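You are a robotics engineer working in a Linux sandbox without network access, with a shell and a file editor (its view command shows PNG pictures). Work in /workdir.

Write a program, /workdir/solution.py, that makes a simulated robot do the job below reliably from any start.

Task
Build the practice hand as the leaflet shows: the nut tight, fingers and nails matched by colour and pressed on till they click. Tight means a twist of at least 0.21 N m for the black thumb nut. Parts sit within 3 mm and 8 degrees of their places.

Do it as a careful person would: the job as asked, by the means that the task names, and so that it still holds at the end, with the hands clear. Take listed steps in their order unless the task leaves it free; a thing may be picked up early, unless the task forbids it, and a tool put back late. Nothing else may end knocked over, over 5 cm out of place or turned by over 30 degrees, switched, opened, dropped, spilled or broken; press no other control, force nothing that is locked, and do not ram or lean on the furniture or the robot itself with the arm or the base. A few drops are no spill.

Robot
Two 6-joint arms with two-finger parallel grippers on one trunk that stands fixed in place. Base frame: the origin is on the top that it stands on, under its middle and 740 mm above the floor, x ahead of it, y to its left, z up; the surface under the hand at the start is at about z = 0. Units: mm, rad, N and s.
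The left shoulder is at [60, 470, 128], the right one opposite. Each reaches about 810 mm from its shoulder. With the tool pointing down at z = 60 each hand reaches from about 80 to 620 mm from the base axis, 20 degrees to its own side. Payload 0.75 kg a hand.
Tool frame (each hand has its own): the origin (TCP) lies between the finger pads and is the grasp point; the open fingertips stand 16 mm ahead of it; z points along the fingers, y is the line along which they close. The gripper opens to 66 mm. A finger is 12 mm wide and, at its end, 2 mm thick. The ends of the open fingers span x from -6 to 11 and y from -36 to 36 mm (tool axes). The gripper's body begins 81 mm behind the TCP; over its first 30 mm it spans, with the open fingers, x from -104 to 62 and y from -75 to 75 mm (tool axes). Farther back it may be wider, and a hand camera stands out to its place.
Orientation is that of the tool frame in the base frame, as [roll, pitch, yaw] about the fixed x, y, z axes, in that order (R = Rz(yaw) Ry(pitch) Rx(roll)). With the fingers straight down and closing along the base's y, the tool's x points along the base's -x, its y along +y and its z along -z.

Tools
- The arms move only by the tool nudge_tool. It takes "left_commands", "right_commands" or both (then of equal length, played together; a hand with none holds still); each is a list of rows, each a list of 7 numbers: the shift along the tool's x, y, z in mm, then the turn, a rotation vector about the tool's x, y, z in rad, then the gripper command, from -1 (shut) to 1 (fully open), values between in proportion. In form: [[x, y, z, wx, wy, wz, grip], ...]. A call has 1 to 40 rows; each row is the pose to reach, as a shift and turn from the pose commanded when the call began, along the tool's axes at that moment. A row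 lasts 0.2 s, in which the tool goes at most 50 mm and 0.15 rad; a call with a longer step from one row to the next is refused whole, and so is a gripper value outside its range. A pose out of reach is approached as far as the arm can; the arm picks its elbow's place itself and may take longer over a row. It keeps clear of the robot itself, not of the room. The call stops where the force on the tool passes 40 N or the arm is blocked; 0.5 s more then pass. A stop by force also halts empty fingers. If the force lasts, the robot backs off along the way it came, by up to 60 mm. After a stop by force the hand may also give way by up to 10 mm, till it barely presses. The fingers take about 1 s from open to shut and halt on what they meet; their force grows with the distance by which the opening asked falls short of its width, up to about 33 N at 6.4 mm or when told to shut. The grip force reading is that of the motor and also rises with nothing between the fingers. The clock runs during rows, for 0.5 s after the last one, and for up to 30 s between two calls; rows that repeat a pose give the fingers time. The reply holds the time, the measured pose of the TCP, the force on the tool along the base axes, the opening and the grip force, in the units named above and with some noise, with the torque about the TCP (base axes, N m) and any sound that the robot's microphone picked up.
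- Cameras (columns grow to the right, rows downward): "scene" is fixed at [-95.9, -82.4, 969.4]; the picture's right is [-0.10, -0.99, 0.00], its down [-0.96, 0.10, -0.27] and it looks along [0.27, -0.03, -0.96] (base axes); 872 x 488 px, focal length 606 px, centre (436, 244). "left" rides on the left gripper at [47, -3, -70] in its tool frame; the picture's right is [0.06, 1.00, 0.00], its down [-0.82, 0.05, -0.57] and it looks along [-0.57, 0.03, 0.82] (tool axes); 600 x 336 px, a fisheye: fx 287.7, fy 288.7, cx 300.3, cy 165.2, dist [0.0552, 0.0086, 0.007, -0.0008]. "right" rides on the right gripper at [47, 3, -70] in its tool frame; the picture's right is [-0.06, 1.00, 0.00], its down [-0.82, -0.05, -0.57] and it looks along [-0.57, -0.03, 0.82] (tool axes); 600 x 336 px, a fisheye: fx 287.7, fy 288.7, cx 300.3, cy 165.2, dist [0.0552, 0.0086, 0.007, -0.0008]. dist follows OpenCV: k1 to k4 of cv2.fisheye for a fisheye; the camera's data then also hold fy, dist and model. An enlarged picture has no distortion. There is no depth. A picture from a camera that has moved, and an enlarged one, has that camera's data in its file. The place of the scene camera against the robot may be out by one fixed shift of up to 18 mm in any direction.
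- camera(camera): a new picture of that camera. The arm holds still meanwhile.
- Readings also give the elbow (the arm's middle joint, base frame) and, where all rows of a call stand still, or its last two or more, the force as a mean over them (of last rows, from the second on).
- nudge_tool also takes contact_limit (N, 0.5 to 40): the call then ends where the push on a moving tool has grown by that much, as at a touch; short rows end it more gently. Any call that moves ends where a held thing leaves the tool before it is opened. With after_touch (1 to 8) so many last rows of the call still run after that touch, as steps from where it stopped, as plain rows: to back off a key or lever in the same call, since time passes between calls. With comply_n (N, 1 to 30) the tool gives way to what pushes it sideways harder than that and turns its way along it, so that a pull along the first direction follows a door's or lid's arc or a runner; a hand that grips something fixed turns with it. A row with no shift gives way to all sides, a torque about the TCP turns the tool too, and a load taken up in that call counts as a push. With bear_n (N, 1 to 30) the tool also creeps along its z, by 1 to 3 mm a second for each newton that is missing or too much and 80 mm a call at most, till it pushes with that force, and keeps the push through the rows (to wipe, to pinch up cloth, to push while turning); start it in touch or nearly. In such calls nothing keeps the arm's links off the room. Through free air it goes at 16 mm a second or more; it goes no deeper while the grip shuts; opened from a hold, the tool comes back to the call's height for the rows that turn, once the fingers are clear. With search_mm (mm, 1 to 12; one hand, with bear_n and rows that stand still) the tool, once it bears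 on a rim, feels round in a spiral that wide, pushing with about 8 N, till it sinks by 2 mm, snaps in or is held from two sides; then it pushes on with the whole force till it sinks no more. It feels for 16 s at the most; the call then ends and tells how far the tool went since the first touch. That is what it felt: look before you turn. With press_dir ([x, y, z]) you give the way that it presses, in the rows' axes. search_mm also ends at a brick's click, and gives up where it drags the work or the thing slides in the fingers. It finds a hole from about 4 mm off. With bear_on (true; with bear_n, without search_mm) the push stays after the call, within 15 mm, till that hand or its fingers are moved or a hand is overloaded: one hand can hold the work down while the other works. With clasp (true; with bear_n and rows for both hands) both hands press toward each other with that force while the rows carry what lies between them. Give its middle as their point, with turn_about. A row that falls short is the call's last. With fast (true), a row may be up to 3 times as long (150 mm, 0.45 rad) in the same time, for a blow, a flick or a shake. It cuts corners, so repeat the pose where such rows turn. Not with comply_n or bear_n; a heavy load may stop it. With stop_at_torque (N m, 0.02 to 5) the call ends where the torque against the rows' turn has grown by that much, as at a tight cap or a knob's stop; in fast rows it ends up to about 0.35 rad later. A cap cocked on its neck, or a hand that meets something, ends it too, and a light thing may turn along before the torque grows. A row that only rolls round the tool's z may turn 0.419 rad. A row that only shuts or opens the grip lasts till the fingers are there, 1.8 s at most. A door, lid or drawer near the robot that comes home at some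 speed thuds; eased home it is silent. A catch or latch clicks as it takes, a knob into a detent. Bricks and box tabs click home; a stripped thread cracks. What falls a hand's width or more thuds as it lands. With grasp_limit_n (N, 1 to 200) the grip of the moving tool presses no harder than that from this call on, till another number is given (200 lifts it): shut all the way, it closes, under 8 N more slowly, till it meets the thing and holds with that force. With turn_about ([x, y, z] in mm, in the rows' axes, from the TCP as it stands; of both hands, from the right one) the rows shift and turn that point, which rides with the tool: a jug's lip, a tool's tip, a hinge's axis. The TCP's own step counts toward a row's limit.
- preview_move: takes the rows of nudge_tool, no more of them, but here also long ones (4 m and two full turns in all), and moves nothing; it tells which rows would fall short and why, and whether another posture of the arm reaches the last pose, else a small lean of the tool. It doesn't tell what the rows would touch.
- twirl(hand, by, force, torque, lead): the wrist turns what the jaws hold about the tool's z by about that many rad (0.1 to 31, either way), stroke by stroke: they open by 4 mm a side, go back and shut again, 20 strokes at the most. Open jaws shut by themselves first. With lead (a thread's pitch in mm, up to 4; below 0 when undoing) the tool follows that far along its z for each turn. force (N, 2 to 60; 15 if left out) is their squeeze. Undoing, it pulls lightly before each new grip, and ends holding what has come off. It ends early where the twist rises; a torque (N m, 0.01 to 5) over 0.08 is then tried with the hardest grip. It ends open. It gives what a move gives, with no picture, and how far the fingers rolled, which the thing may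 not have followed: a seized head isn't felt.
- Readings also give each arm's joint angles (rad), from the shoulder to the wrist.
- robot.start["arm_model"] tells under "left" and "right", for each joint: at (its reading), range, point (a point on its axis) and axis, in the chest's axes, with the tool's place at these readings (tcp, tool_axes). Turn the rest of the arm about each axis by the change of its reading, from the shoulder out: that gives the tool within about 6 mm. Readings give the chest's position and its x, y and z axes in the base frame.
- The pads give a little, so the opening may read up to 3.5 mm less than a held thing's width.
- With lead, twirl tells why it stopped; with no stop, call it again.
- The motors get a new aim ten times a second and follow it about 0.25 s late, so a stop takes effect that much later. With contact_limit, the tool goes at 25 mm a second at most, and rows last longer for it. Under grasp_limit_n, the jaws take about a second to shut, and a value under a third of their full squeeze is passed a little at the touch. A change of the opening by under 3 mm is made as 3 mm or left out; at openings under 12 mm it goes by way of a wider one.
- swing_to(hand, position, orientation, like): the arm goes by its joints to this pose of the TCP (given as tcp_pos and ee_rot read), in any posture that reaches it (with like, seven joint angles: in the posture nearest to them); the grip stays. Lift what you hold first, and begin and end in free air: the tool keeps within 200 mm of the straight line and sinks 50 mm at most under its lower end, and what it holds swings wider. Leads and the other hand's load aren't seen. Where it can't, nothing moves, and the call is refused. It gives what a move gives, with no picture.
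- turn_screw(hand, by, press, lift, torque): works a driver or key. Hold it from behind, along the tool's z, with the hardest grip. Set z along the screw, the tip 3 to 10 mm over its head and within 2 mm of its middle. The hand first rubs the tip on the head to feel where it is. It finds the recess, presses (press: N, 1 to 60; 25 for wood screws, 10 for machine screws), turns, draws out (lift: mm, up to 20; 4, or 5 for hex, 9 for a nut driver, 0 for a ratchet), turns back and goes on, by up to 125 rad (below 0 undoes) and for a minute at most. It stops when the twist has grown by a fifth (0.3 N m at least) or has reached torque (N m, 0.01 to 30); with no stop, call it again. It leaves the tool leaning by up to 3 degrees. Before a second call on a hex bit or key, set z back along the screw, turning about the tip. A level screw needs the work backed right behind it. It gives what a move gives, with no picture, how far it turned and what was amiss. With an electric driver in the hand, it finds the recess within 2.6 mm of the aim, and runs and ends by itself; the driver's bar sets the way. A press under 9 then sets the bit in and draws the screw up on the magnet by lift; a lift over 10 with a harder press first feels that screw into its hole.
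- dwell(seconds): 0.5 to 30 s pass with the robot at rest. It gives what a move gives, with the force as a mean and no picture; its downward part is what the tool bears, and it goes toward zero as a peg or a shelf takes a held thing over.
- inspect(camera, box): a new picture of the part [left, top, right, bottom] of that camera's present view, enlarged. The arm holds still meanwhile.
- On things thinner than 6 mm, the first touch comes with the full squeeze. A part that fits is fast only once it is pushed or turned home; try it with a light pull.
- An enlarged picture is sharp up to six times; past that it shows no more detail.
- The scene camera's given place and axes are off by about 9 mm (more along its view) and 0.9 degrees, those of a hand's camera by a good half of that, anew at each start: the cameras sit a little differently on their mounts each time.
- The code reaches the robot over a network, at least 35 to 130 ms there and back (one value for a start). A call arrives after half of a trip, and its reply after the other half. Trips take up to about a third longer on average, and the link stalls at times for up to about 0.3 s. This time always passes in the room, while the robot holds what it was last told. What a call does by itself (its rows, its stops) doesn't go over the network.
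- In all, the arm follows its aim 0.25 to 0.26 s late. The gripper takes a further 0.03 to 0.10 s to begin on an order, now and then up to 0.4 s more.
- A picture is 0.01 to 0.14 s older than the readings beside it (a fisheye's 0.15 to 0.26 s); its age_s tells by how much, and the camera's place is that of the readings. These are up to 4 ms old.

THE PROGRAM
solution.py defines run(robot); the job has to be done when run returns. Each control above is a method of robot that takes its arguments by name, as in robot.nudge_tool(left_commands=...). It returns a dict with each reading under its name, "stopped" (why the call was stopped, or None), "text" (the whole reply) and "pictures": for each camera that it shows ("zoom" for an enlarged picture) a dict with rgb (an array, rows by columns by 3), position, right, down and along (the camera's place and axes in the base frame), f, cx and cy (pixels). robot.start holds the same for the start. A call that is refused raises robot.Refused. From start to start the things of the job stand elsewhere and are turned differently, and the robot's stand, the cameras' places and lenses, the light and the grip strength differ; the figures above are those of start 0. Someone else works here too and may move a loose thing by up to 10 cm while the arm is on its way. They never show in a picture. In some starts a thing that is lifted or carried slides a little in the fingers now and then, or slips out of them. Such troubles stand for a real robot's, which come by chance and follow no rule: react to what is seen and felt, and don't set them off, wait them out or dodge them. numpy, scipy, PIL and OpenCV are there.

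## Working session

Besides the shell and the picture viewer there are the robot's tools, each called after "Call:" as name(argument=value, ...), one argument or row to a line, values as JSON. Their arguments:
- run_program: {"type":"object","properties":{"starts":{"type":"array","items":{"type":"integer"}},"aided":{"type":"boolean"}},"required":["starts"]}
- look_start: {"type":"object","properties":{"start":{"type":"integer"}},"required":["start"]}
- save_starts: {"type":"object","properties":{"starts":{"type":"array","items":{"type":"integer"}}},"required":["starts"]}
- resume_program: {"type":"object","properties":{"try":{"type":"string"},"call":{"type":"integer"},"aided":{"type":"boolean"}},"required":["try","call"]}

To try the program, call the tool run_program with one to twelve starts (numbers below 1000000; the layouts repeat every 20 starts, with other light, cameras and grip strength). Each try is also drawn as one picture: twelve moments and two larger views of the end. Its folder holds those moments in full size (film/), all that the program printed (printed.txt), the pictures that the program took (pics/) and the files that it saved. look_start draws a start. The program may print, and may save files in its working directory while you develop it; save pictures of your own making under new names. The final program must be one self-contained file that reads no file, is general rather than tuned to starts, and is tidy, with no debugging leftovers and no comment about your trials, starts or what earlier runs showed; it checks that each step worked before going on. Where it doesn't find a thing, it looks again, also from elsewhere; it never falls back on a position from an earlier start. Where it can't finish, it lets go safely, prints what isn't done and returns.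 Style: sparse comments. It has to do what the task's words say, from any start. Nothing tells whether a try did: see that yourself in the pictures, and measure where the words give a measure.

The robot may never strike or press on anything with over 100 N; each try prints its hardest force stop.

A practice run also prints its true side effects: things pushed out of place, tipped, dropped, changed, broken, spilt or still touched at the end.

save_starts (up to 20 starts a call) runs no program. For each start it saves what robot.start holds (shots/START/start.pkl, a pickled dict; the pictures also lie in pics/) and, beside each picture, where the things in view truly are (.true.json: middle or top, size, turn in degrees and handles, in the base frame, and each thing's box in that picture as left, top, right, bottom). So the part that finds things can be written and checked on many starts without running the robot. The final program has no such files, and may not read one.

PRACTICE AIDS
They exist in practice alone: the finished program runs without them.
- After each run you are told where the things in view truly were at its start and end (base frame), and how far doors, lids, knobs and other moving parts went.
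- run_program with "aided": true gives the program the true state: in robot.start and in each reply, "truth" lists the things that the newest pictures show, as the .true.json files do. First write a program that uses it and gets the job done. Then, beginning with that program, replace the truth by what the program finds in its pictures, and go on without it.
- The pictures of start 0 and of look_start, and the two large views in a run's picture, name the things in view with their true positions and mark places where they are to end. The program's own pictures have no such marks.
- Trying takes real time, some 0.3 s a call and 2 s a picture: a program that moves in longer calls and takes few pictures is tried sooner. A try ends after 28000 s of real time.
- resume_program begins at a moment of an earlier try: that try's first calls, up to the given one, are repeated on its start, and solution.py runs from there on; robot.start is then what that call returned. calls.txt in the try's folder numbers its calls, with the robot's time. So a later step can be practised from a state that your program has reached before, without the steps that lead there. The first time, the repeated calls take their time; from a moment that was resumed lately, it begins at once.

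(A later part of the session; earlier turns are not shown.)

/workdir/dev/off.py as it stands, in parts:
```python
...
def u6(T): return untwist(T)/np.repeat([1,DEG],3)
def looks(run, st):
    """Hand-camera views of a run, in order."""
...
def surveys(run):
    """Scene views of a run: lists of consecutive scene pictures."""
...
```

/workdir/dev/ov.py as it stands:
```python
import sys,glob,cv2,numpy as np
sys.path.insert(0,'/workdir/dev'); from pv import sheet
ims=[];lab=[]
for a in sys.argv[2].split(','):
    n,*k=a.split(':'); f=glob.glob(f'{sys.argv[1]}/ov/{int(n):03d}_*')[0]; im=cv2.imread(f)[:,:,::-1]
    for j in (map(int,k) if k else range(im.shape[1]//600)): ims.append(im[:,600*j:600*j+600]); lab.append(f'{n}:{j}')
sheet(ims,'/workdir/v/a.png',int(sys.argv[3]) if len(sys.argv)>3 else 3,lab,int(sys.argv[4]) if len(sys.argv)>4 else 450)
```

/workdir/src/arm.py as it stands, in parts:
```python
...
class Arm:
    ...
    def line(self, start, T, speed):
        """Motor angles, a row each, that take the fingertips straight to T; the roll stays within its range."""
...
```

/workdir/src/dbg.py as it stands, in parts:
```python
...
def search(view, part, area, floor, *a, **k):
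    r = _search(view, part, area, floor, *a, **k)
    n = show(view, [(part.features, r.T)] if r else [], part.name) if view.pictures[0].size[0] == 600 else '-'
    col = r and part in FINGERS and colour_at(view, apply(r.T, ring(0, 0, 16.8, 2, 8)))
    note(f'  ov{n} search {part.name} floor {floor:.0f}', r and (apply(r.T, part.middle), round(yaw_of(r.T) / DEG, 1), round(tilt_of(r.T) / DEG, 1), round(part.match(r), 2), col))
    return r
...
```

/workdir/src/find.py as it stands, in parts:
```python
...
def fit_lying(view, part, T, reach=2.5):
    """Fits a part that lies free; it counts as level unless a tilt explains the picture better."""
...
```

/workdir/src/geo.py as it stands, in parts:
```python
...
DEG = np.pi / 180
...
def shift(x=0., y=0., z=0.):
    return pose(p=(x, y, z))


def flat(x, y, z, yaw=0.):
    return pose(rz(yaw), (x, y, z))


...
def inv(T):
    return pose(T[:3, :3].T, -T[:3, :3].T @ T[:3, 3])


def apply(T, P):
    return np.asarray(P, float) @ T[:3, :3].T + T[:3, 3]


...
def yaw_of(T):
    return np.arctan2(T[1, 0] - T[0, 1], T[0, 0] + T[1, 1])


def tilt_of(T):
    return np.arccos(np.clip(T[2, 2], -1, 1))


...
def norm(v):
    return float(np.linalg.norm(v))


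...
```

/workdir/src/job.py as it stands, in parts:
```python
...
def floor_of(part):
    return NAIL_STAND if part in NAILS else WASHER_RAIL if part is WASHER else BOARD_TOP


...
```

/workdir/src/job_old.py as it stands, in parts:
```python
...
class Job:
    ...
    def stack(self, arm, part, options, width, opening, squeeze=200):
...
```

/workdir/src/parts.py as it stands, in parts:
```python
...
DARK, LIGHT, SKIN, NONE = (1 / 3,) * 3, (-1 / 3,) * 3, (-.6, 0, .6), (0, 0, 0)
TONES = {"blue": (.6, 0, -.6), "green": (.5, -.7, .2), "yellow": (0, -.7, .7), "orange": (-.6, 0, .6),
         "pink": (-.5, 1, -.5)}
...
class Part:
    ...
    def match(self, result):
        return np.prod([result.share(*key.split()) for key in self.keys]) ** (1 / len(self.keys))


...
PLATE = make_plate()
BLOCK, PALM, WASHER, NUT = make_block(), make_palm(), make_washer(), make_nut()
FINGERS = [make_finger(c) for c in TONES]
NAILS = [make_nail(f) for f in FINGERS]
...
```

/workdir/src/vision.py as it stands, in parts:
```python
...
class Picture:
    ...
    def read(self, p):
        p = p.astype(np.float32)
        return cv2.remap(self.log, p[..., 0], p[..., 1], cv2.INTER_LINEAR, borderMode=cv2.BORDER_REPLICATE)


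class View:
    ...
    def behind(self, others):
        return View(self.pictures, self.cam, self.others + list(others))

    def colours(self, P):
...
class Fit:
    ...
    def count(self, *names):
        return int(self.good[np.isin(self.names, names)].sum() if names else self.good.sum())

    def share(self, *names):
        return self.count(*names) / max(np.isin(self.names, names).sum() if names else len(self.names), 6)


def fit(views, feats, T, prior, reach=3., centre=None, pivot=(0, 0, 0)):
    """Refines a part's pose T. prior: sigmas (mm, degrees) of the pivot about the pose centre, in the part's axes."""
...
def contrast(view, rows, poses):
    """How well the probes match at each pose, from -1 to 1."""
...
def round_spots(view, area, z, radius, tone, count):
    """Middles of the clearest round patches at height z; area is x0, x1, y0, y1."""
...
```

```bash
cd /workdir/runs; cat /workdir/src/lib.py; cat > /workdir/dev/pyaw.py <<'EOF'
import sys
exec(open('/workdir/dev/off.py').read())
for run in sys.argv[1:]:
    V,S=looks(run,f'{run}/st_end.pkl')
    sts=sorted((pickle.load(open(f,'rb')) for f in glob.glob(f'/workdir/runs/{run}/st_*.pkl')),key=lambda s:s['n'])
    print('---',run)
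    for a,b in zip(sts[2:],sts[3:]):
        out=[]
        for o in V:
            if a['n']<o['call']<=b['n'] and len(o['pics'])>1:
                built=[(BY[k].features,b['at']['plate']@T) for k,T in b['built'].items() if k not in('plate',)]
                v=o['view']
                p=fit([v.behind(built)],PLATE.features,b['at']['plate'],(3,3,2,.5,.5,2),3,pivot=PLATE.middle)
                rest=[(BY[k].features,b['at']['plate']@T) for k,T in b['built'].items() if k not in('palm','pink block')]
                m=fit([v.behind(rest)],PALM.features,b['at']['plate']@b['built']['palm'],(3,3,2,.5,.5,2),2,pivot=PALM.middle)
                if p.count()>60 and m.count()>60 and p.share()>.45: out.append(round(yaw_of(inv(p.T)@m.T)/DEG,1))
        print(a['n'],a['todo'][0] if a['todo'] else '',out)
EOF
timeout 550 python3 /workdir/dev/pyaw.py 051_start2 051_start15
```

```text
import pickle,sys,os,json,time
for _f in ('geo','vision','parts','arm','find','job'): exec(open(f'/workdir/src/{_f}.py').read())
--- 051_start2
149 washer [np.float64(-0.4), np.float64(-0.2), np.float64(-0.0)]
191 thumb nut [np.float64(0.1), np.float64(0.1), np.float64(-0.2)]
228 thumb nut [np.float64(-0.0)]
313 blue finger [np.float64(-0.1), np.float64(0.1), np.float64(-0.0), np.float64(0.1), np.float64(0.0), np.float64(0.0)]
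388 green finger [np.float64(-0.4), np.float64(-0.4), np.float64(0.3), np.float64(0.6), np.float64(0.8), np.float64(0.8)]
446 yellow finger [np.float64(0.5), np.float64(0.5), np.float64(0.6), np.float64(0.8), np.float64(1.0), np.float64(1.0)]
506 orange finger [np.float64(1.2), np.float64(0.9), np.float64(1.7), np.float64(1.7), np.float64(1.9), np.float64(1.9)]
567 pink finger [np.float64(1.9), np.float64(2.1), np.float64(2.1)]
623 blue nail [np.float64(1.8), np.float64(1.8)]
686 green nail [np.float64(2.1), np.float64(2.0)]
756 yellow nail [np.float64(2.0), np.float64(1.9)]
815 orange nail [np.float64(1.8), np.float64(2.0), np.float64(2.0)]
895 pink nail [np.float64(0.8), np.float64(1.4), np.float64(2.0), np.float64(1.7)]
--- 051_start15
153 washer [np.float64(-0.0), np.float64(-0.0), np.float64(0.3)]
194 thumb nut [np.float64(0.4), np.float64(0.5), np.float64(0.3)]
232 thumb nut [np.float64(0.4)]
317 blue finger [np.float64(0.4), np.float64(0.3), np.float64(0.8), np.float64(0.9), np.float64(1.0), np.float64(0.9)]
387 green finger [np.float64(0.4), np.float64(0.3), np.float64(-0.5), np.float64(-0.5), np.float64(1.3), np.float64(1.4)]
451 yellow finger [np.float64(1.1), np.float64(0.9), np.float64(0.7), np.float64(0.8), np.float64(1.0), np.float64(1.0)]
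532 orange finger [np.float64(0.9), np.float64(1.0), np.float64(1.5), np.float64(1.4), np.float64(1.5), np.float64(1.4)]
592 pink finger [np.float64(2.4), np.float64(1.0), np.float64(1.5), np.float64(1.5)]
650 blue nail [np.float64(1.8), np.float64(1.9)]
734 green nail [np.float64(2.2), np.float64(2.1)]
795 yellow nail [np.float64(2.5), np.float64(2.1)]
859 orange nail [np.float64(0.9), np.float64(1.8), np.float64(1.9), np.float64(1.4)]
917 pink nail [np.float64(-1.0), np.float64(0.9), np.float64(-0.6), np.float64(1.4)]
```

```bash
cd /workdir/runs; python3 - <<'EOF'
import re,glob
for s in (1,2,3,5,6,7,8,11,12,13,14,15):
    row=[];cur=[]
    for l in open(f'051_start{s}/notes.txt'):
        if l.startswith('=='):
            if cur: row.append('>'.join(cur))
            cur=[]; name=l.split()[1]
        m=re.search(r'\[([^\]]*)\]',l)
        if l.startswith(('plug','offset')) and m and 'finger' in name: cur.append(l[0]+'%.1f'%float(m.group(1).split()[5]))
    print(s,' | '.join(row))
EOF
```

```text
1 p-0.1>o-0.1>o-0.6 | p0.2>o0.4>o-0.8 | p-0.2>o-0.3>o-0.2 | p0.1>o-0.1>o0.1 | p0.3>o0.2>o0.4
2 p-0.0>o-0.0>o0.2 | p-1.1>o-1.3>o-1.4 | p-0.5>o2.4>o1.4 | p-0.8>o-1.0>o-1.1 | p-0.1>o-0.2>o0.2
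3 p0.1>o0.2>o-0.5 | p-0.2>o-0.2>o-0.3 | p-0.1>o-0.2>o-0.2 | p-0.1>o0.2>o-0.8 | p-0.2>o-0.5>o0.1
5 p0.3>o-0.3>o0.2 | p-0.4>o-0.7>o0.3 | p-0.1>o-0.3>o0.6 | p-0.2>o-0.2>o-0.0 | p0.1>o3.9>o4.0
6 p0.2>o0.1>o0.3 | p-0.2>o0.0>o-0.6 | p-0.1>o-0.2>o0.0 | p-0.2>o-0.2>o0.1 | p0.1>o0.8>o1.0
7 p0.1>o0.0>o-0.2 | p-0.6>o-0.5>o-0.4 | p-0.4>o-0.6>o-0.1 | p-0.4>o-0.2>o1.0 | p-0.6>o-0.9>o0.1
8 p-0.1>o-0.1>o-0.5 | p-0.1>o-0.4>o-0.8 | p-0.1>o-0.2>o-0.2 | p0.2>o0.4>o-0.1 | p-0.3>o0.1>o0.2
11 p0.2>o0.1>o-0.1 | p0.1>o2.8>o0.4 | p-0.2>o-0.2>o-0.3 | p0.1>o0.6>o-0.3 | p0.2>o1.3>o2.2
12 p-0.2>o-0.8>o0.1 | p0.1>o1.6>o1.1 | p-0.4>o-0.6>o0.1 | p0.1>o1.8>o1.6 | p0.2>o0.5>o0.3
13 p0.1>o-0.2>o-2.6 | p0.7>o1.3>o0.2 | p0.4>o0.6>o0.0 | p-0.1>o-0.3>o0.1 | p0.5>o1.2>o1.2
14 p-0.3>o-0.4>o-0.3 | p-0.1>o-0.0>o-0.3 | p-0.4>o-0.7>o-0.4 | p-0.0>o0.2>o0.1 | p-0.2>o-0.2>o0.1
15 p-0.2>o0.1>o0.3 | p-0.7>o0.8>o0.9 | p-0.4>o0.5>o0.9 | p-0.6>o-0.5>o1.3 | p-0.7>o-0.1>o1.0
```

```bash
cd /workdir/runs; grep -nE "yellow|^==|EXC" 050_start16/notes.txt | cut -c1-170 | head -70; cat 050_start16/printed.txt; ls /workdir/shots/16 /workdir/shots/16/pics; python3 -c "
import json
for t in json.load(open('/workdir/shots/16/pics/000_scene.true.json')): print(t)" | cut -c1-260
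```

```text
16:  ov- search yellow finger floor 8 None
21:  ov- search yellow nail floor 22 (array([ 240.51, -315.56,   25.46]), -85.6, 10.1, 1.0, False)
24:== pink_block call 39 cpu 13
69:== palm call 100 cpu 15
103:== washer call 144 cpu 19
130:== thumb_nut call 182 cpu 23
158:== screw call 222 cpu 27
183:== blue_finger call 300 cpu 30
224:== green_finger call 365 cpu 42
266:== yellow_finger call 430 cpu 55
267:  ov- search yellow finger floor 8 None
268:  ov82 search yellow finger floor 8 None
269:  ov83 search yellow finger floor 18 None
270:  ov84 search yellow finger floor 54 None
271:  ov85 search yellow finger floor 8 None
272:  ov86 search yellow finger floor 18 None
273:  ov87 search yellow finger floor 54 None
274:  ov88 search yellow finger floor 8 None
275:  ov89 search yellow finger floor 18 None
276:  ov90 search yellow finger floor 54 None
277:  ov91 search yellow finger floor 8 None
278:  ov92 search yellow finger floor 18 None
279:  ov93 search yellow finger floor 54 None
280:  ov94 search yellow finger floor 8 None
281:  ov95 search yellow finger floor 18 None
282:  ov96 search yellow finger floor 54 None
283:  ov97 search yellow finger floor 8 None
284:  ov98 search yellow finger floor 18 None
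285:  ov99 search yellow finger floor 54 None
286:  ov100 search yellow finger floor 8 None
287:  ov101 search yellow finger floor 18 None
288:  ov102 search yellow finger floor 54 None
289:  ov103 search yellow finger floor 8 None
290:  ov104 search yellow finger floor 18 None
291:  ov105 search yellow finger floor 54 None
292:== orange_finger call 454 cpu 65
334:== pink_finger call 519 cpu 81
377:== blue_nail call 584 cpu 95
440:== green_nail call 679 cpu 120
482:== orange_nail call 743 cpu 139
524:== pink_nail call 803 cpu 159
562:== end call 853 cpu 174
Left out: the yellow finger was not found.
Not done: yellow finger, yellow nail.
/workdir/shots/16:
pics
start.pkl

/workdir/shots/16/pics:
000_left.json
000_left.png
000_left.true.json
000_right.json
000_right.png
000_right.true.json
000_scene.json
000_scene.png
000_scene.true.json
time_s
things
```

```bash
cd /workdir/runs; python3 - <<'EOF'
import json,cv2,numpy as np
for t in json.load(open('/workdir/shots/16/pics/000_scene.true.json'))['things']:
    if 'finger' in t['name'] or 'thumb' in t['name']: print(t)
exec(open('/workdir/dev/off.py').read())
sv=surveys('050_start16'); print([[p['file'] for p in ps] for v,ps in sv])
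v,ps=sv[0]
cv2.imwrite('/workdir/v/a.png',np.vstack([ps[2]['rgb'][:,:,::-1],cv2.resize(cv2.imread('/workdir/shots/16/pics/000_scene.png'),(872,488))]))
EOF
python3 /workdir/dev/ov.py 050_start16 82:0,85:0,88:0,91:0 2 600; cp /workdir/v/a.png /workdir/v/b.png; python3 - <<'EOF'
import cv2,numpy as np
exec(open('/workdir/dev/off.py').read())
v,ps=surveys('050_start16')[0]
cv2.imwrite('/workdir/v/a.png',np.vstack([ps[2]['rgb'][:,:,::-1],cv2.imread('/workdir/shots/16/pics/000_scene.png')]))
EOF
```

```text
{'name': 'black thumb nut', 'centre': [165.0, 95.0, 16.0], 'size': [30.0, 30.0, 15.0], 'yaw': -90.0, 'tilt': 0, 'foot_top_z': [8.0, 23.0], 'box': [461, 310, 480, 330]}
{'name': 'practice thumb', 'centre': [287.0, -197.0, 16.0], 'size': [57.0, 45.0, 16.0], 'yaw': 58.0, 'tilt': 0, 'foot_top_z': [8.0, 25.0], 'box': [585, 192, 618, 211]}
{'name': 'index finger', 'centre': [108.0, -206.0, 16.0], 'size': [44.0, 73.0, 16.0], 'yaw': 158.0, 'tilt': 0, 'foot_top_z': [8.0, 25.0], 'box': [632, 278, 679, 303]}
{'name': 'middle finger', 'centre': [399.0, -250.0, 9.0], 'size': [28.0, 83.0, 16.0], 'yaw': -98.0, 'tilt': 90, 'foot_top_z': [-10.0, 28.0], 'box': [576, 134, 621, 152]}
{'name': 'ring finger', 'centre': [183.0, -207.0, 16.0], 'size': [26.0, 77.0, 16.0], 'yaw': -8.0, 'tilt': 0, 'foot_top_z': [8.0, 25.0], 'box': [612, 240, 656, 262]}
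{'name': 'little finger', 'centre': [235.0, -198.0, 16.0], 'size': [37.0, 59.0, 16.0], 'yaw': -24.0, 'tilt': 0, 'foot_top_z': [8.0, 25.0], 'box': [598, 218, 633, 235]}
[['/workdir/runs/050_start16/pics/049_zoom.png', '/workdir/runs/050_start16/pics/050_zoom.png', '/workdir/runs/050_start16/pics/051_zoom.png', '/workdir/runs/050_start16/pics/052_zoom.png'], ['/workdir/runs/050_start16/pics/484_zoom.png', '/workdir/runs/050_start16/pics/485_zoom.png', '/workdir/runs/050_start16/pics/486_zoom.png', '/workdir/runs/050_start16/pics/487_zoom.png']]
```

View /workdir/v/a.png

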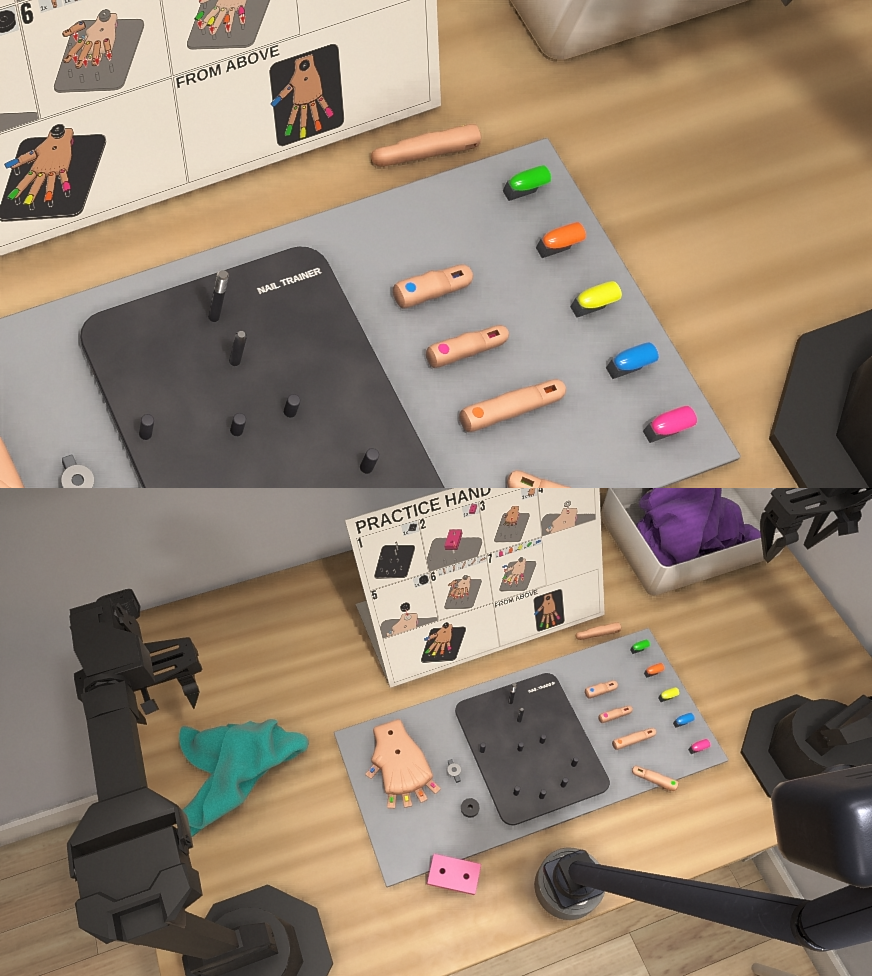

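View /workdir/v/b.png

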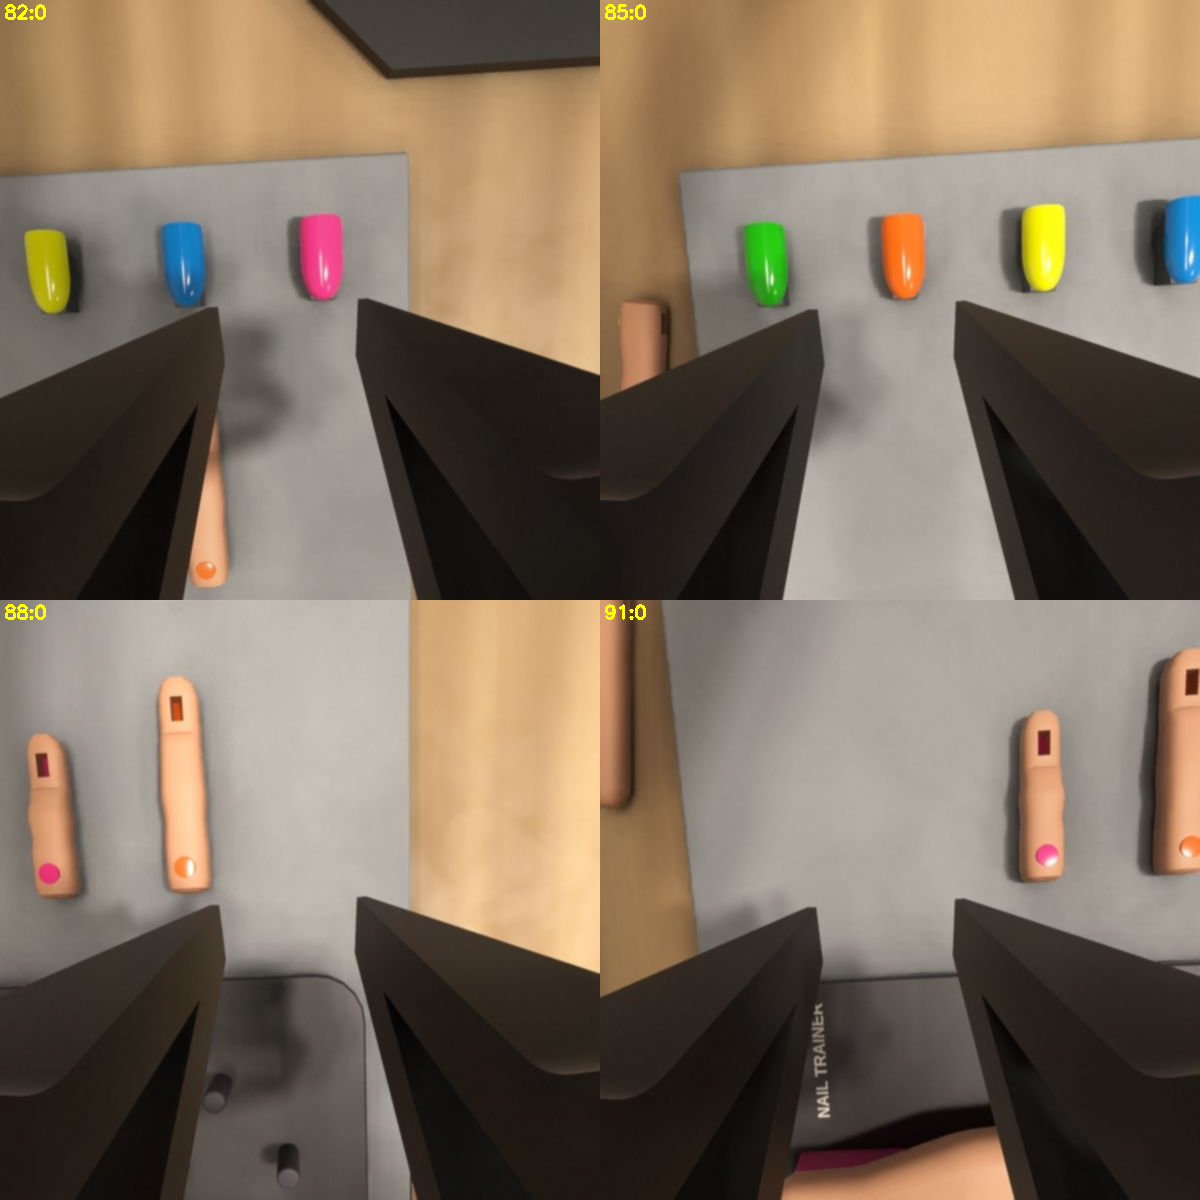

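```bash
cd /workdir/runs; for r in 050_* 051_*; do echo "$r first-survey misses: $(sed -n '1,/^== pink_block/p' $r/notes.txt | grep -E 'search.*None' | awk '{print $3,$4,$5,$6}' | tr '\n' ';') | later hand misses: $(sed -n '/^== pink_block/,$p' $r/notes.txt | grep -cE 'ov[0-9]+ search.*None') scene: $(sed -n '/^== pink_block/,$p' $r/notes.txt | grep -cE 'ov- search')"; done
```

```text
050_start0 first-survey misses: thumb nut floor 8; | later hand misses: 7 scene: 1
050_start1 first-survey misses:  | later hand misses: 0 scene: 0
050_start10 first-survey misses:  | later hand misses: 0 scene: 0
050_start16 first-survey misses: yellow finger floor 8; | later hand misses: 24 scene: 1
050_start18 first-survey misses:  | later hand misses: 0 scene: 0
050_start2 first-survey misses:  | later hand misses: 150 scene: 10
050_start3 first-survey misses:  | later hand misses: 3 scene: 0
050_start4 first-survey misses:  | later hand misses: 6 scene: 1
050_start5 first-survey misses:  | later hand misses: 328 scene: 7
050_start6 first-survey misses: thumb nut floor 8; | later hand misses: 161 scene: 20
050_start7 first-survey misses:  | later hand misses: 87 scene: 8
050_start8 first-survey misses:  | later hand misses: 0 scene: 0
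051_start1 first-survey misses: washer floor 16 None;washer floor 8 None;orange finger floor 8; | later hand misses: 100 scene: 15
051_start11 first-survey misses: thumb nut floor 8; | later hand misses: 11 scene: 1
051_start12 first-survey misses:  | later hand misses: 0 scene: 0
051_start13 first-survey misses: thumb nut floor 8; | later hand misses: 7 scene: 1
051_start14 first-survey misses: thumb nut floor 8; | later hand misses: 7 scene: 1
051_start15 first-survey misses:  | later hand misses: 0 scene: 0
051_start2 first-survey misses:  | later hand misses: 0 scene: 0
051_start3 first-survey misses:  | later hand misses: 41 scene: 4
051_start5 first-survey misses: green finger floor 8; | later hand misses: 5 scene: 2
051_start6 first-survey misses: thumb nut floor 8; | later hand misses: 6 scene: 1
051_start7 first-survey misses:  | later hand misses: 0 scene: 0
051_start8 first-survey misses:  | later hand misses: 0 scene: 0
```

```bash
cd /workdir/runs; cat > /workdir/dev/top.py <<'EOF'
import sys
exec(open('/workdir/dev/off.py').read())
ims=[]
for run in sys.argv[1:]:
    S=pickle.load(open(f'/workdir/runs/{run}/st_pink_block.pkl','rb')); v,ps=surveys(run)[0]
    xs,ys=np.meshgrid(np.arange(520,280,-1.),np.arange(260,-380,-1.),indexing='ij')
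    P=apply(inv(S['at']['plate']),np.stack([xs,ys,0*xs],-1).reshape(-1,3))
    xs,ys=np.meshgrid(np.arange(190,-10,-1.),np.arange(300,-340,-1.),indexing='ij')
    W=apply(S['at']['plate'],np.stack([xs,ys,0*xs],-1).reshape(-1,3)).reshape(*xs.shape,3)
    im=np.nan_to_num(np.clip(np.exp(v.colours(W))-12,0,255)).astype(np.uint8)[:,:,::-1].copy()
    for x in (50,100,150): cv2.line(im,(0,190-x),(640,190-x),(0,0,255),1)
    cv2.putText(im,run,(3,195),0,.5,(0,255,255)); ims.append(im)
    print(run,u6(S['at']['plate']))
cv2.imwrite('/workdir/v/a.png',np.vstack([np.hstack(ims[k:k+2]) for k in range(0,len(ims),2)]))
EOF
python3 /workdir/dev/top.py 050_start16 050_start0 051_start1 051_start2 051_start8 051_start11 051_start12 051_start13 051_start14 051_start15
```

```text
050_start16 [323.11 -54.62   0.     0.     0.    -0.1 ]
050_start0 [308.4  -37.9    0.     0.     0.     0.51]
051_start1 [345.43 -27.35  -0.     0.     0.    -2.07]
051_start2 [334.58 -34.07   0.     0.     0.     3.71]
051_start8 [359.94 -53.91   0.     0.     0.    -0.97]
051_start11 [327.24 -36.29   0.     0.     0.     1.82]
051_start12 [323.68 -47.23   0.     0.     0.     1.42]
051_start13 [312.18 -71.43   0.     0.     0.    -0.31]
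051_start14 [327.68 -54.88   0.     0.     0.     2.7 ]
051_start15 [309.61 -43.56   0.     0.     0.     0.07]
```

View /workdir/v/a.png

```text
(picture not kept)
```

```bash
cd /workdir/src; for f in geo vision parts arm find job; do cp $f.py ${f}_v5.py; done; cat > /workdir/dev/sv.py <<'EOF'
import sys,time
exec(open('/workdir/dev/off.py').read())
NAMES={'pink wrist block':BLOCK,'practice palm':PALM,'wrist washer':WASHER,'black thumb nut':NUT,'practice thumb':FINGERS[0],'index finger':FINGERS[1],'middle finger':FINGERS[2],'ring finger':FINGERS[3],'little finger':FINGERS[4],'black trainer plate':PLATE}
NAMES.update({c+' false nail':n for c,n in zip(TONES,NAILS)})
def truth(run):
    s=int(run.split('start')[1])%20
    return {NAMES[t['name']]:t for t in json.load(open(f'/workdir/shots/{s}/pics/000_scene.true.json'))['things'] if t['name'] in NAMES}
def first(run):
    S=pickle.load(open(f'/workdir/runs/{run}/st_pink_block.pkl','rb')); v,ps=surveys(run)[0]; tr=truth(run)
    P=S['at']['plate']; t=tr[PLATE]
    M=P@shift(*PLATE.middle[:2])@inv(flat(*t['centre'][:2],0,(t['yaw']+90)*DEG))
    return v,{p:apply(M,t['centre']) for p,t in tr.items()},S
RUNS=[r.split('/')[-2] for r in sorted(glob.glob('/workdir/runs/05[01]_*/st_pink_block.pkl'))]
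if __name__=='__main__':
    for run in RUNS:
        v,tr,S=first(run); out=[]
        for name in sys.argv[1:]:
            p=BY[name]; t0=time.time(); r=search(v,p,(-20,440,-450,420),floor_of(p))
            e=r and p in tr and norm((apply(r.T,p.middle)-tr[p])[:2])
            out.append(f'{name}: '+(f'{p.match(r):.2f} err {e:.0f} '+' '.join(f'{r.share(k):.2f}' for k in p.keys) if r else 'None')+f' ({time.time()-t0:.1f}s)')
        print(run,' | '.join(out),flush=True)
EOF
cd /workdir/runs; timeout 560 python3 /workdir/dev/sv.py washer "thumb nut"
```

```text
050_start0 washer: 1.00 err 3 1.00 1.00 (0.3s) | thumb nut: None (0.3s)
050_start10 washer: 1.00 err 1 1.00 1.00 (0.3s) | thumb nut: 0.85 err 1 1.00 0.73 (0.3s)
050_start16 washer: 1.00 err 2 1.00 1.00 (0.3s) | thumb nut: 0.87 err 1 0.85 0.88 (0.3s)
050_start18 washer: 1.00 err 1 1.00 1.00 (0.3s) | thumb nut: 1.00 err 1 1.00 1.00 (0.2s)
050_start2 washer: 1.00 err 1 1.00 1.00 (0.3s) | thumb nut: 0.87 err 1 0.79 0.96 (0.3s)
050_start3 washer: 1.00 err 2 1.00 1.00 (0.3s) | thumb nut: 0.83 err 1 0.77 0.88 (0.3s)
050_start4 washer: 1.00 err 0 1.00 1.00 (0.3s) | thumb nut: 0.88 err 1 0.77 1.00 (0.3s)
050_start5 washer: 1.00 err 0 1.00 1.00 (0.2s) | thumb nut: 0.98 err 1 0.96 1.00 (0.2s)
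050_start6 washer: 1.00 err 1 1.00 1.00 (0.3s) | thumb nut: None (0.3s)
050_start7 washer: 1.00 err 1 1.00 1.00 (0.3s) | thumb nut: 0.79 err 1 0.81 0.77 (0.3s)
050_start8 washer: 1.00 err 2 1.00 1.00 (0.3s) | thumb nut: 0.91 err 0 0.87 0.96 (0.3s)
051_start1 washer: None (0.3s) | thumb nut: 0.81 err 2 0.95 0.69 (0.3s)
051_start11 washer: 1.00 err 2 1.00 1.00 (0.3s) | thumb nut: None (0.3s)
051_start12 washer: 1.00 err 1 1.00 1.00 (0.3s) | thumb nut: 0.84 err 2 0.91 0.77 (0.3s)
051_start13 washer: 1.00 err 3 1.00 1.00 (0.3s) | thumb nut: None (0.3s)
051_start14 washer: 1.00 err 3 1.00 1.00 (0.3s) | thumb nut: None (0.3s)
051_start15 washer: 1.00 err 2 1.00 1.00 (0.3s) | thumb nut: 0.84 err 2 0.84 0.85 (0.3s)
051_start2 washer: 1.00 err 1 1.00 1.00 (0.3s) | thumb nut: 0.87 err 2 0.79 0.96 (0.3s)
051_start3 washer: 1.00 err 2 1.00 1.00 (0.3s) | thumb nut: 0.83 err 1 0.77 0.88 (0.3s)
051_start5 washer: 1.00 err 0 1.00 1.00 (0.2s) | thumb nut: 0.97 err 1 0.95 1.00 (0.2s)
051_start6 washer: 1.00 err 1 1.00 1.00 (0.3s) | thumb nut: None (0.3s)
051_start7 washer: 1.00 err 1 1.00 1.00 (0.3s) | thumb nut: 0.80 err 1 0.84 0.77 (0.3s)
051_start8 washer: 1.00 err 3 1.00 1.00 (0.3s) | thumb nut: 0.93 err 0 0.87 1.00 (0.2s)
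```

```bash
cd /workdir/runs; cat > /workdir/dev/nut1.py <<'EOF'
exec(open('/workdir/dev/sv.py').read().split("if __name__")[0])
ims=[]
for run in ('050_start0','051_start11','051_start13','051_start14','051_start6','051_start7'):
    v,tr,S=first(run); c=tr[NUT]; T=flat(c[0],c[1],8)
    r=fit_lying(v,NUT,T)
    sp=round_spots(v,(-20,440,-450,420),18.5,15.3,DARK,14)
    print(run,[round(r.share(k),2) for k in NUT.keys],contrast(v,NUT.probes,r.T[None]),u6(r.T),[round(norm((s-c)[:2])) for s in sp])
    xs,ys=np.meshgrid(np.arange(30,-30,-.15),np.arange(30,-30,-.15),indexing='ij')
    ims.append(np.nan_to_num(np.clip(np.exp(v.colours(np.stack([xs+c[0],ys+c[1],0*xs+23],-1)))-12,0,255)*1.8).clip(0,255).astype(np.uint8)[:,:,::-1])
cv2.imwrite('/workdir/v/a.png',np.vstack([np.hstack(ims[:3]),np.hstack(ims[3:])]))
EOF
python3 /workdir/dev/nut1.py
```

```text
050_start0 [np.float64(1.0), np.float64(0.69)] [0.8] [155.08  95.54   9.64  -0.02   0.01   0.73] [2, 431, 394, 413, 399, 277, 285, 521, 395, 394, 394, 303, 414, 274]
051_start11 [np.float64(0.93), np.float64(1.0)] [0.7] [107.59  84.74  17.57   0.13   0.13   0.53] [451, 393, 426, 7, 403, 382, 155, 113, 118, 263, 312, 238, 117, 258]
051_start13 [np.float64(0.97), np.float64(1.0)] [0.8] [103.48  69.47  12.2   -0.02   0.11   4.09] [461, 405, 2, 436, 416, 396, 368, 379, 315, 158, 236, 336, 385, 146]
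051_start14 [np.float64(1.0), np.float64(0.73)] [0.79] [169.21  72.75  10.15  -0.04  -0.01   2.99] [2, 430, 394, 412, 398, 393, 146, 273, 505, 180, 271, 157, 162, 151]
051_start6 [np.float64(1.0), np.float64(1.0)] [0.83] [152.5   88.53  10.66  -0.07   0.07   0.82] [430, 3, 394, 316, 412, 255, 260, 275, 331, 336, 266, 393, 398, 522]
051_start7 [np.float64(0.85), np.float64(0.81)] [0.8] [144.75  99.57   9.29  -0.03  -0.05  -0.33] [3, 434, 392, 410, 397, 388, 358, 280, 110, 285, 192, 291, 224, 219]
```

View /workdir/v/a.png

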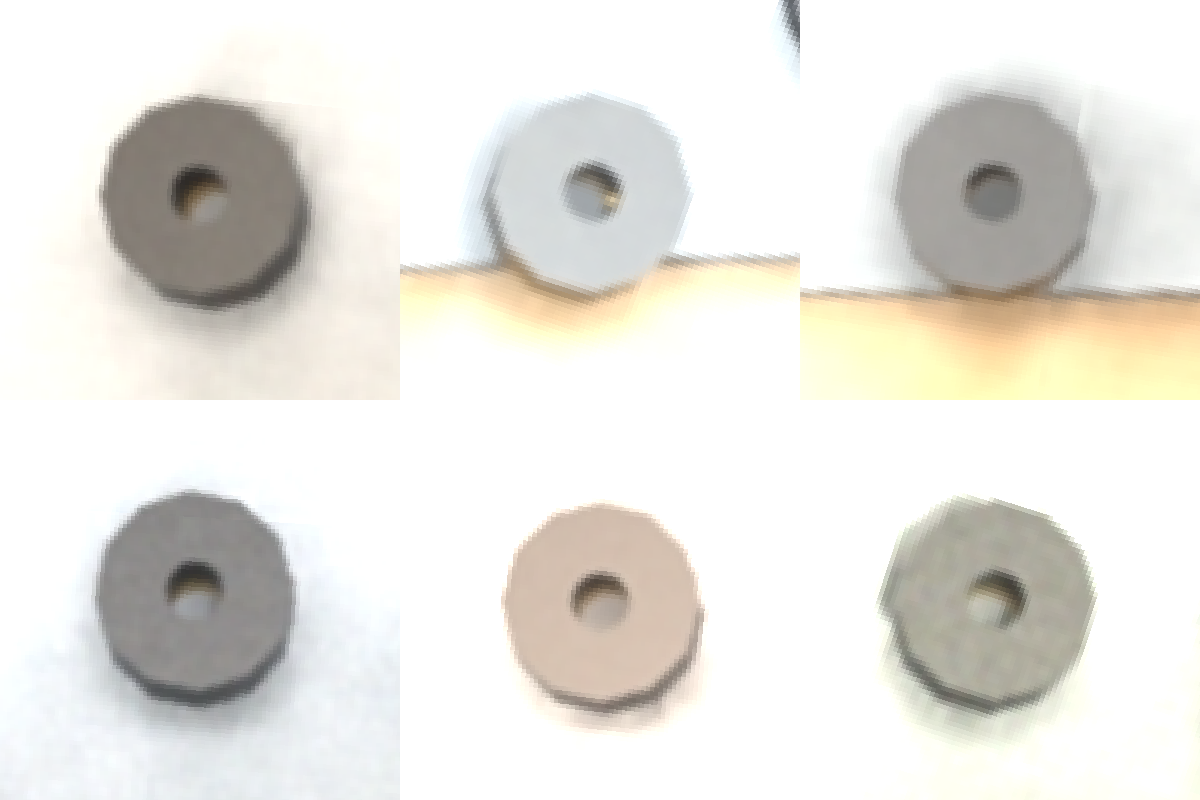

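```bash
cd /workdir/runs; cat > /workdir/dev/nut2.py <<'EOF'
exec(open('/workdir/dev/sv.py').read().split("if __name__")[0])
_fl=fit_lying
def fit_lying(view,part,T,*a):
    r=_fl(view,part,T,*a); print('   ',apply(T,part.middle),round(tilt_of(T)/DEG),contrast(view,part.probes,T[None]),'->',apply(r.T,part.middle),round(tilt_of(r.T)/DEG),round(part.match(r),2),contrast(view,part.probes,r.T[None])); return r
for run in ('050_start0','051_start11','051_start13','051_start14','051_start6'):
    v,tr,S=first(run); print(run,tr[NUT]); search(v,NUT,(-20,440,-450,420),8)
EOF
python3 /workdir/dev/nut2.py
```

```text
050_start0 [154.7   95.73  16.  ]
    [ 414.   -228.67   16.52] 35 [0.77] -> [ 411.45 -229.16   17.13] 26 0.4 [0.56]
    [ 418.09 -201.24   16.1 ] 35 [0.73] -> [ 415.75 -198.83   17.97] 0 0.21 [0.48]
    [ 411.79 -202.69   16.33] 36 [0.73] -> [ 412.11 -202.54   17.83] 37 0.35 [0.66]
    [ 333.08 -296.4    16.4 ] 32 [0.83] -> [ 335.22 -296.58   15.01] 20 0.38 [0.79]
051_start11 [108.04  82.12  16.  ]
    [ 356.61 -295.23   16.54] 37 [0.83] -> [ 358.15 -294.44   15.82] 28 0.31 [0.79]
    [ 355.05 -293.77   16.87] 38 [0.82] -> [ 355.91 -293.05   17.08] 47 0.35 [0.78]
    [ 200.08 -300.8    16.02] 38 [0.76] -> [ 201.54 -299.64   14.79] 34 0.32 [0.72]
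    [ 199.77 -299.16   15.98] 41 [0.71] -> [ 201.   -298.46   16.44] 48 0.32 [0.73]
051_start13 [103.    68.54  16.  ]
    [ 332.9  -329.87   17.01] 38 [0.87] -> [ 333.38 -329.36   18.4 ] 25 0.35 [0.79]
    [ 177.1  -329.48   16.71] 36 [0.73] -> [ 177.48 -328.86   17.7 ] 26 0.25 [0.73]
    [ 426.79 -108.43   16.11] 36 [0.69] -> [ 426.93 -108.52   17.38] 29 0.34 [0.64]
    [ 332.17 -328.95   15.52] 38 [0.82] -> [ 332.07 -330.09   14.97] 44 0.22 [0.77]
051_start14 [168.35  71.96  16.  ]
    [ 362.23 -311.61   14.79] 38 [0.79] -> [ 361.58 -312.19   14.3 ] 43 0.31 [0.7]
    [ 206.63 -319.24   15.25] 36 [0.73] -> [ 207.12 -319.48   13.76] 44 0.17 [0.64]
    [ 256.5  -314.94   16.19] 39 [0.66] -> [ 258.16 -315.6    16.45] 48 0.22 [0.64]
    [268.33 182.24  16.78] 37 [0.66] -> [268.67 181.06  17.63] 0 0.17 [0.43]
051_start6 [153.3   88.77  16.  ]
    [ 413.34 -119.96   16.04] 36 [0.78] -> [ 413.8  -122.32   16.34] 53 0.26 [0.38]
    [ 326.54 -304.96   15.31] 38 [0.83] -> [ 325.68 -305.17   14.87] 32 0.26 [0.77]
    [414.62 -93.5   15.96] 34 [0.72] -> [413.56 -92.07  14.77] 29 0.26 [0.63]
    [ 170.43 -304.26   16.9 ] 37 [0.69] -> [ 170.21 -304.38   16.47] 41 0.24 [0.65]
```

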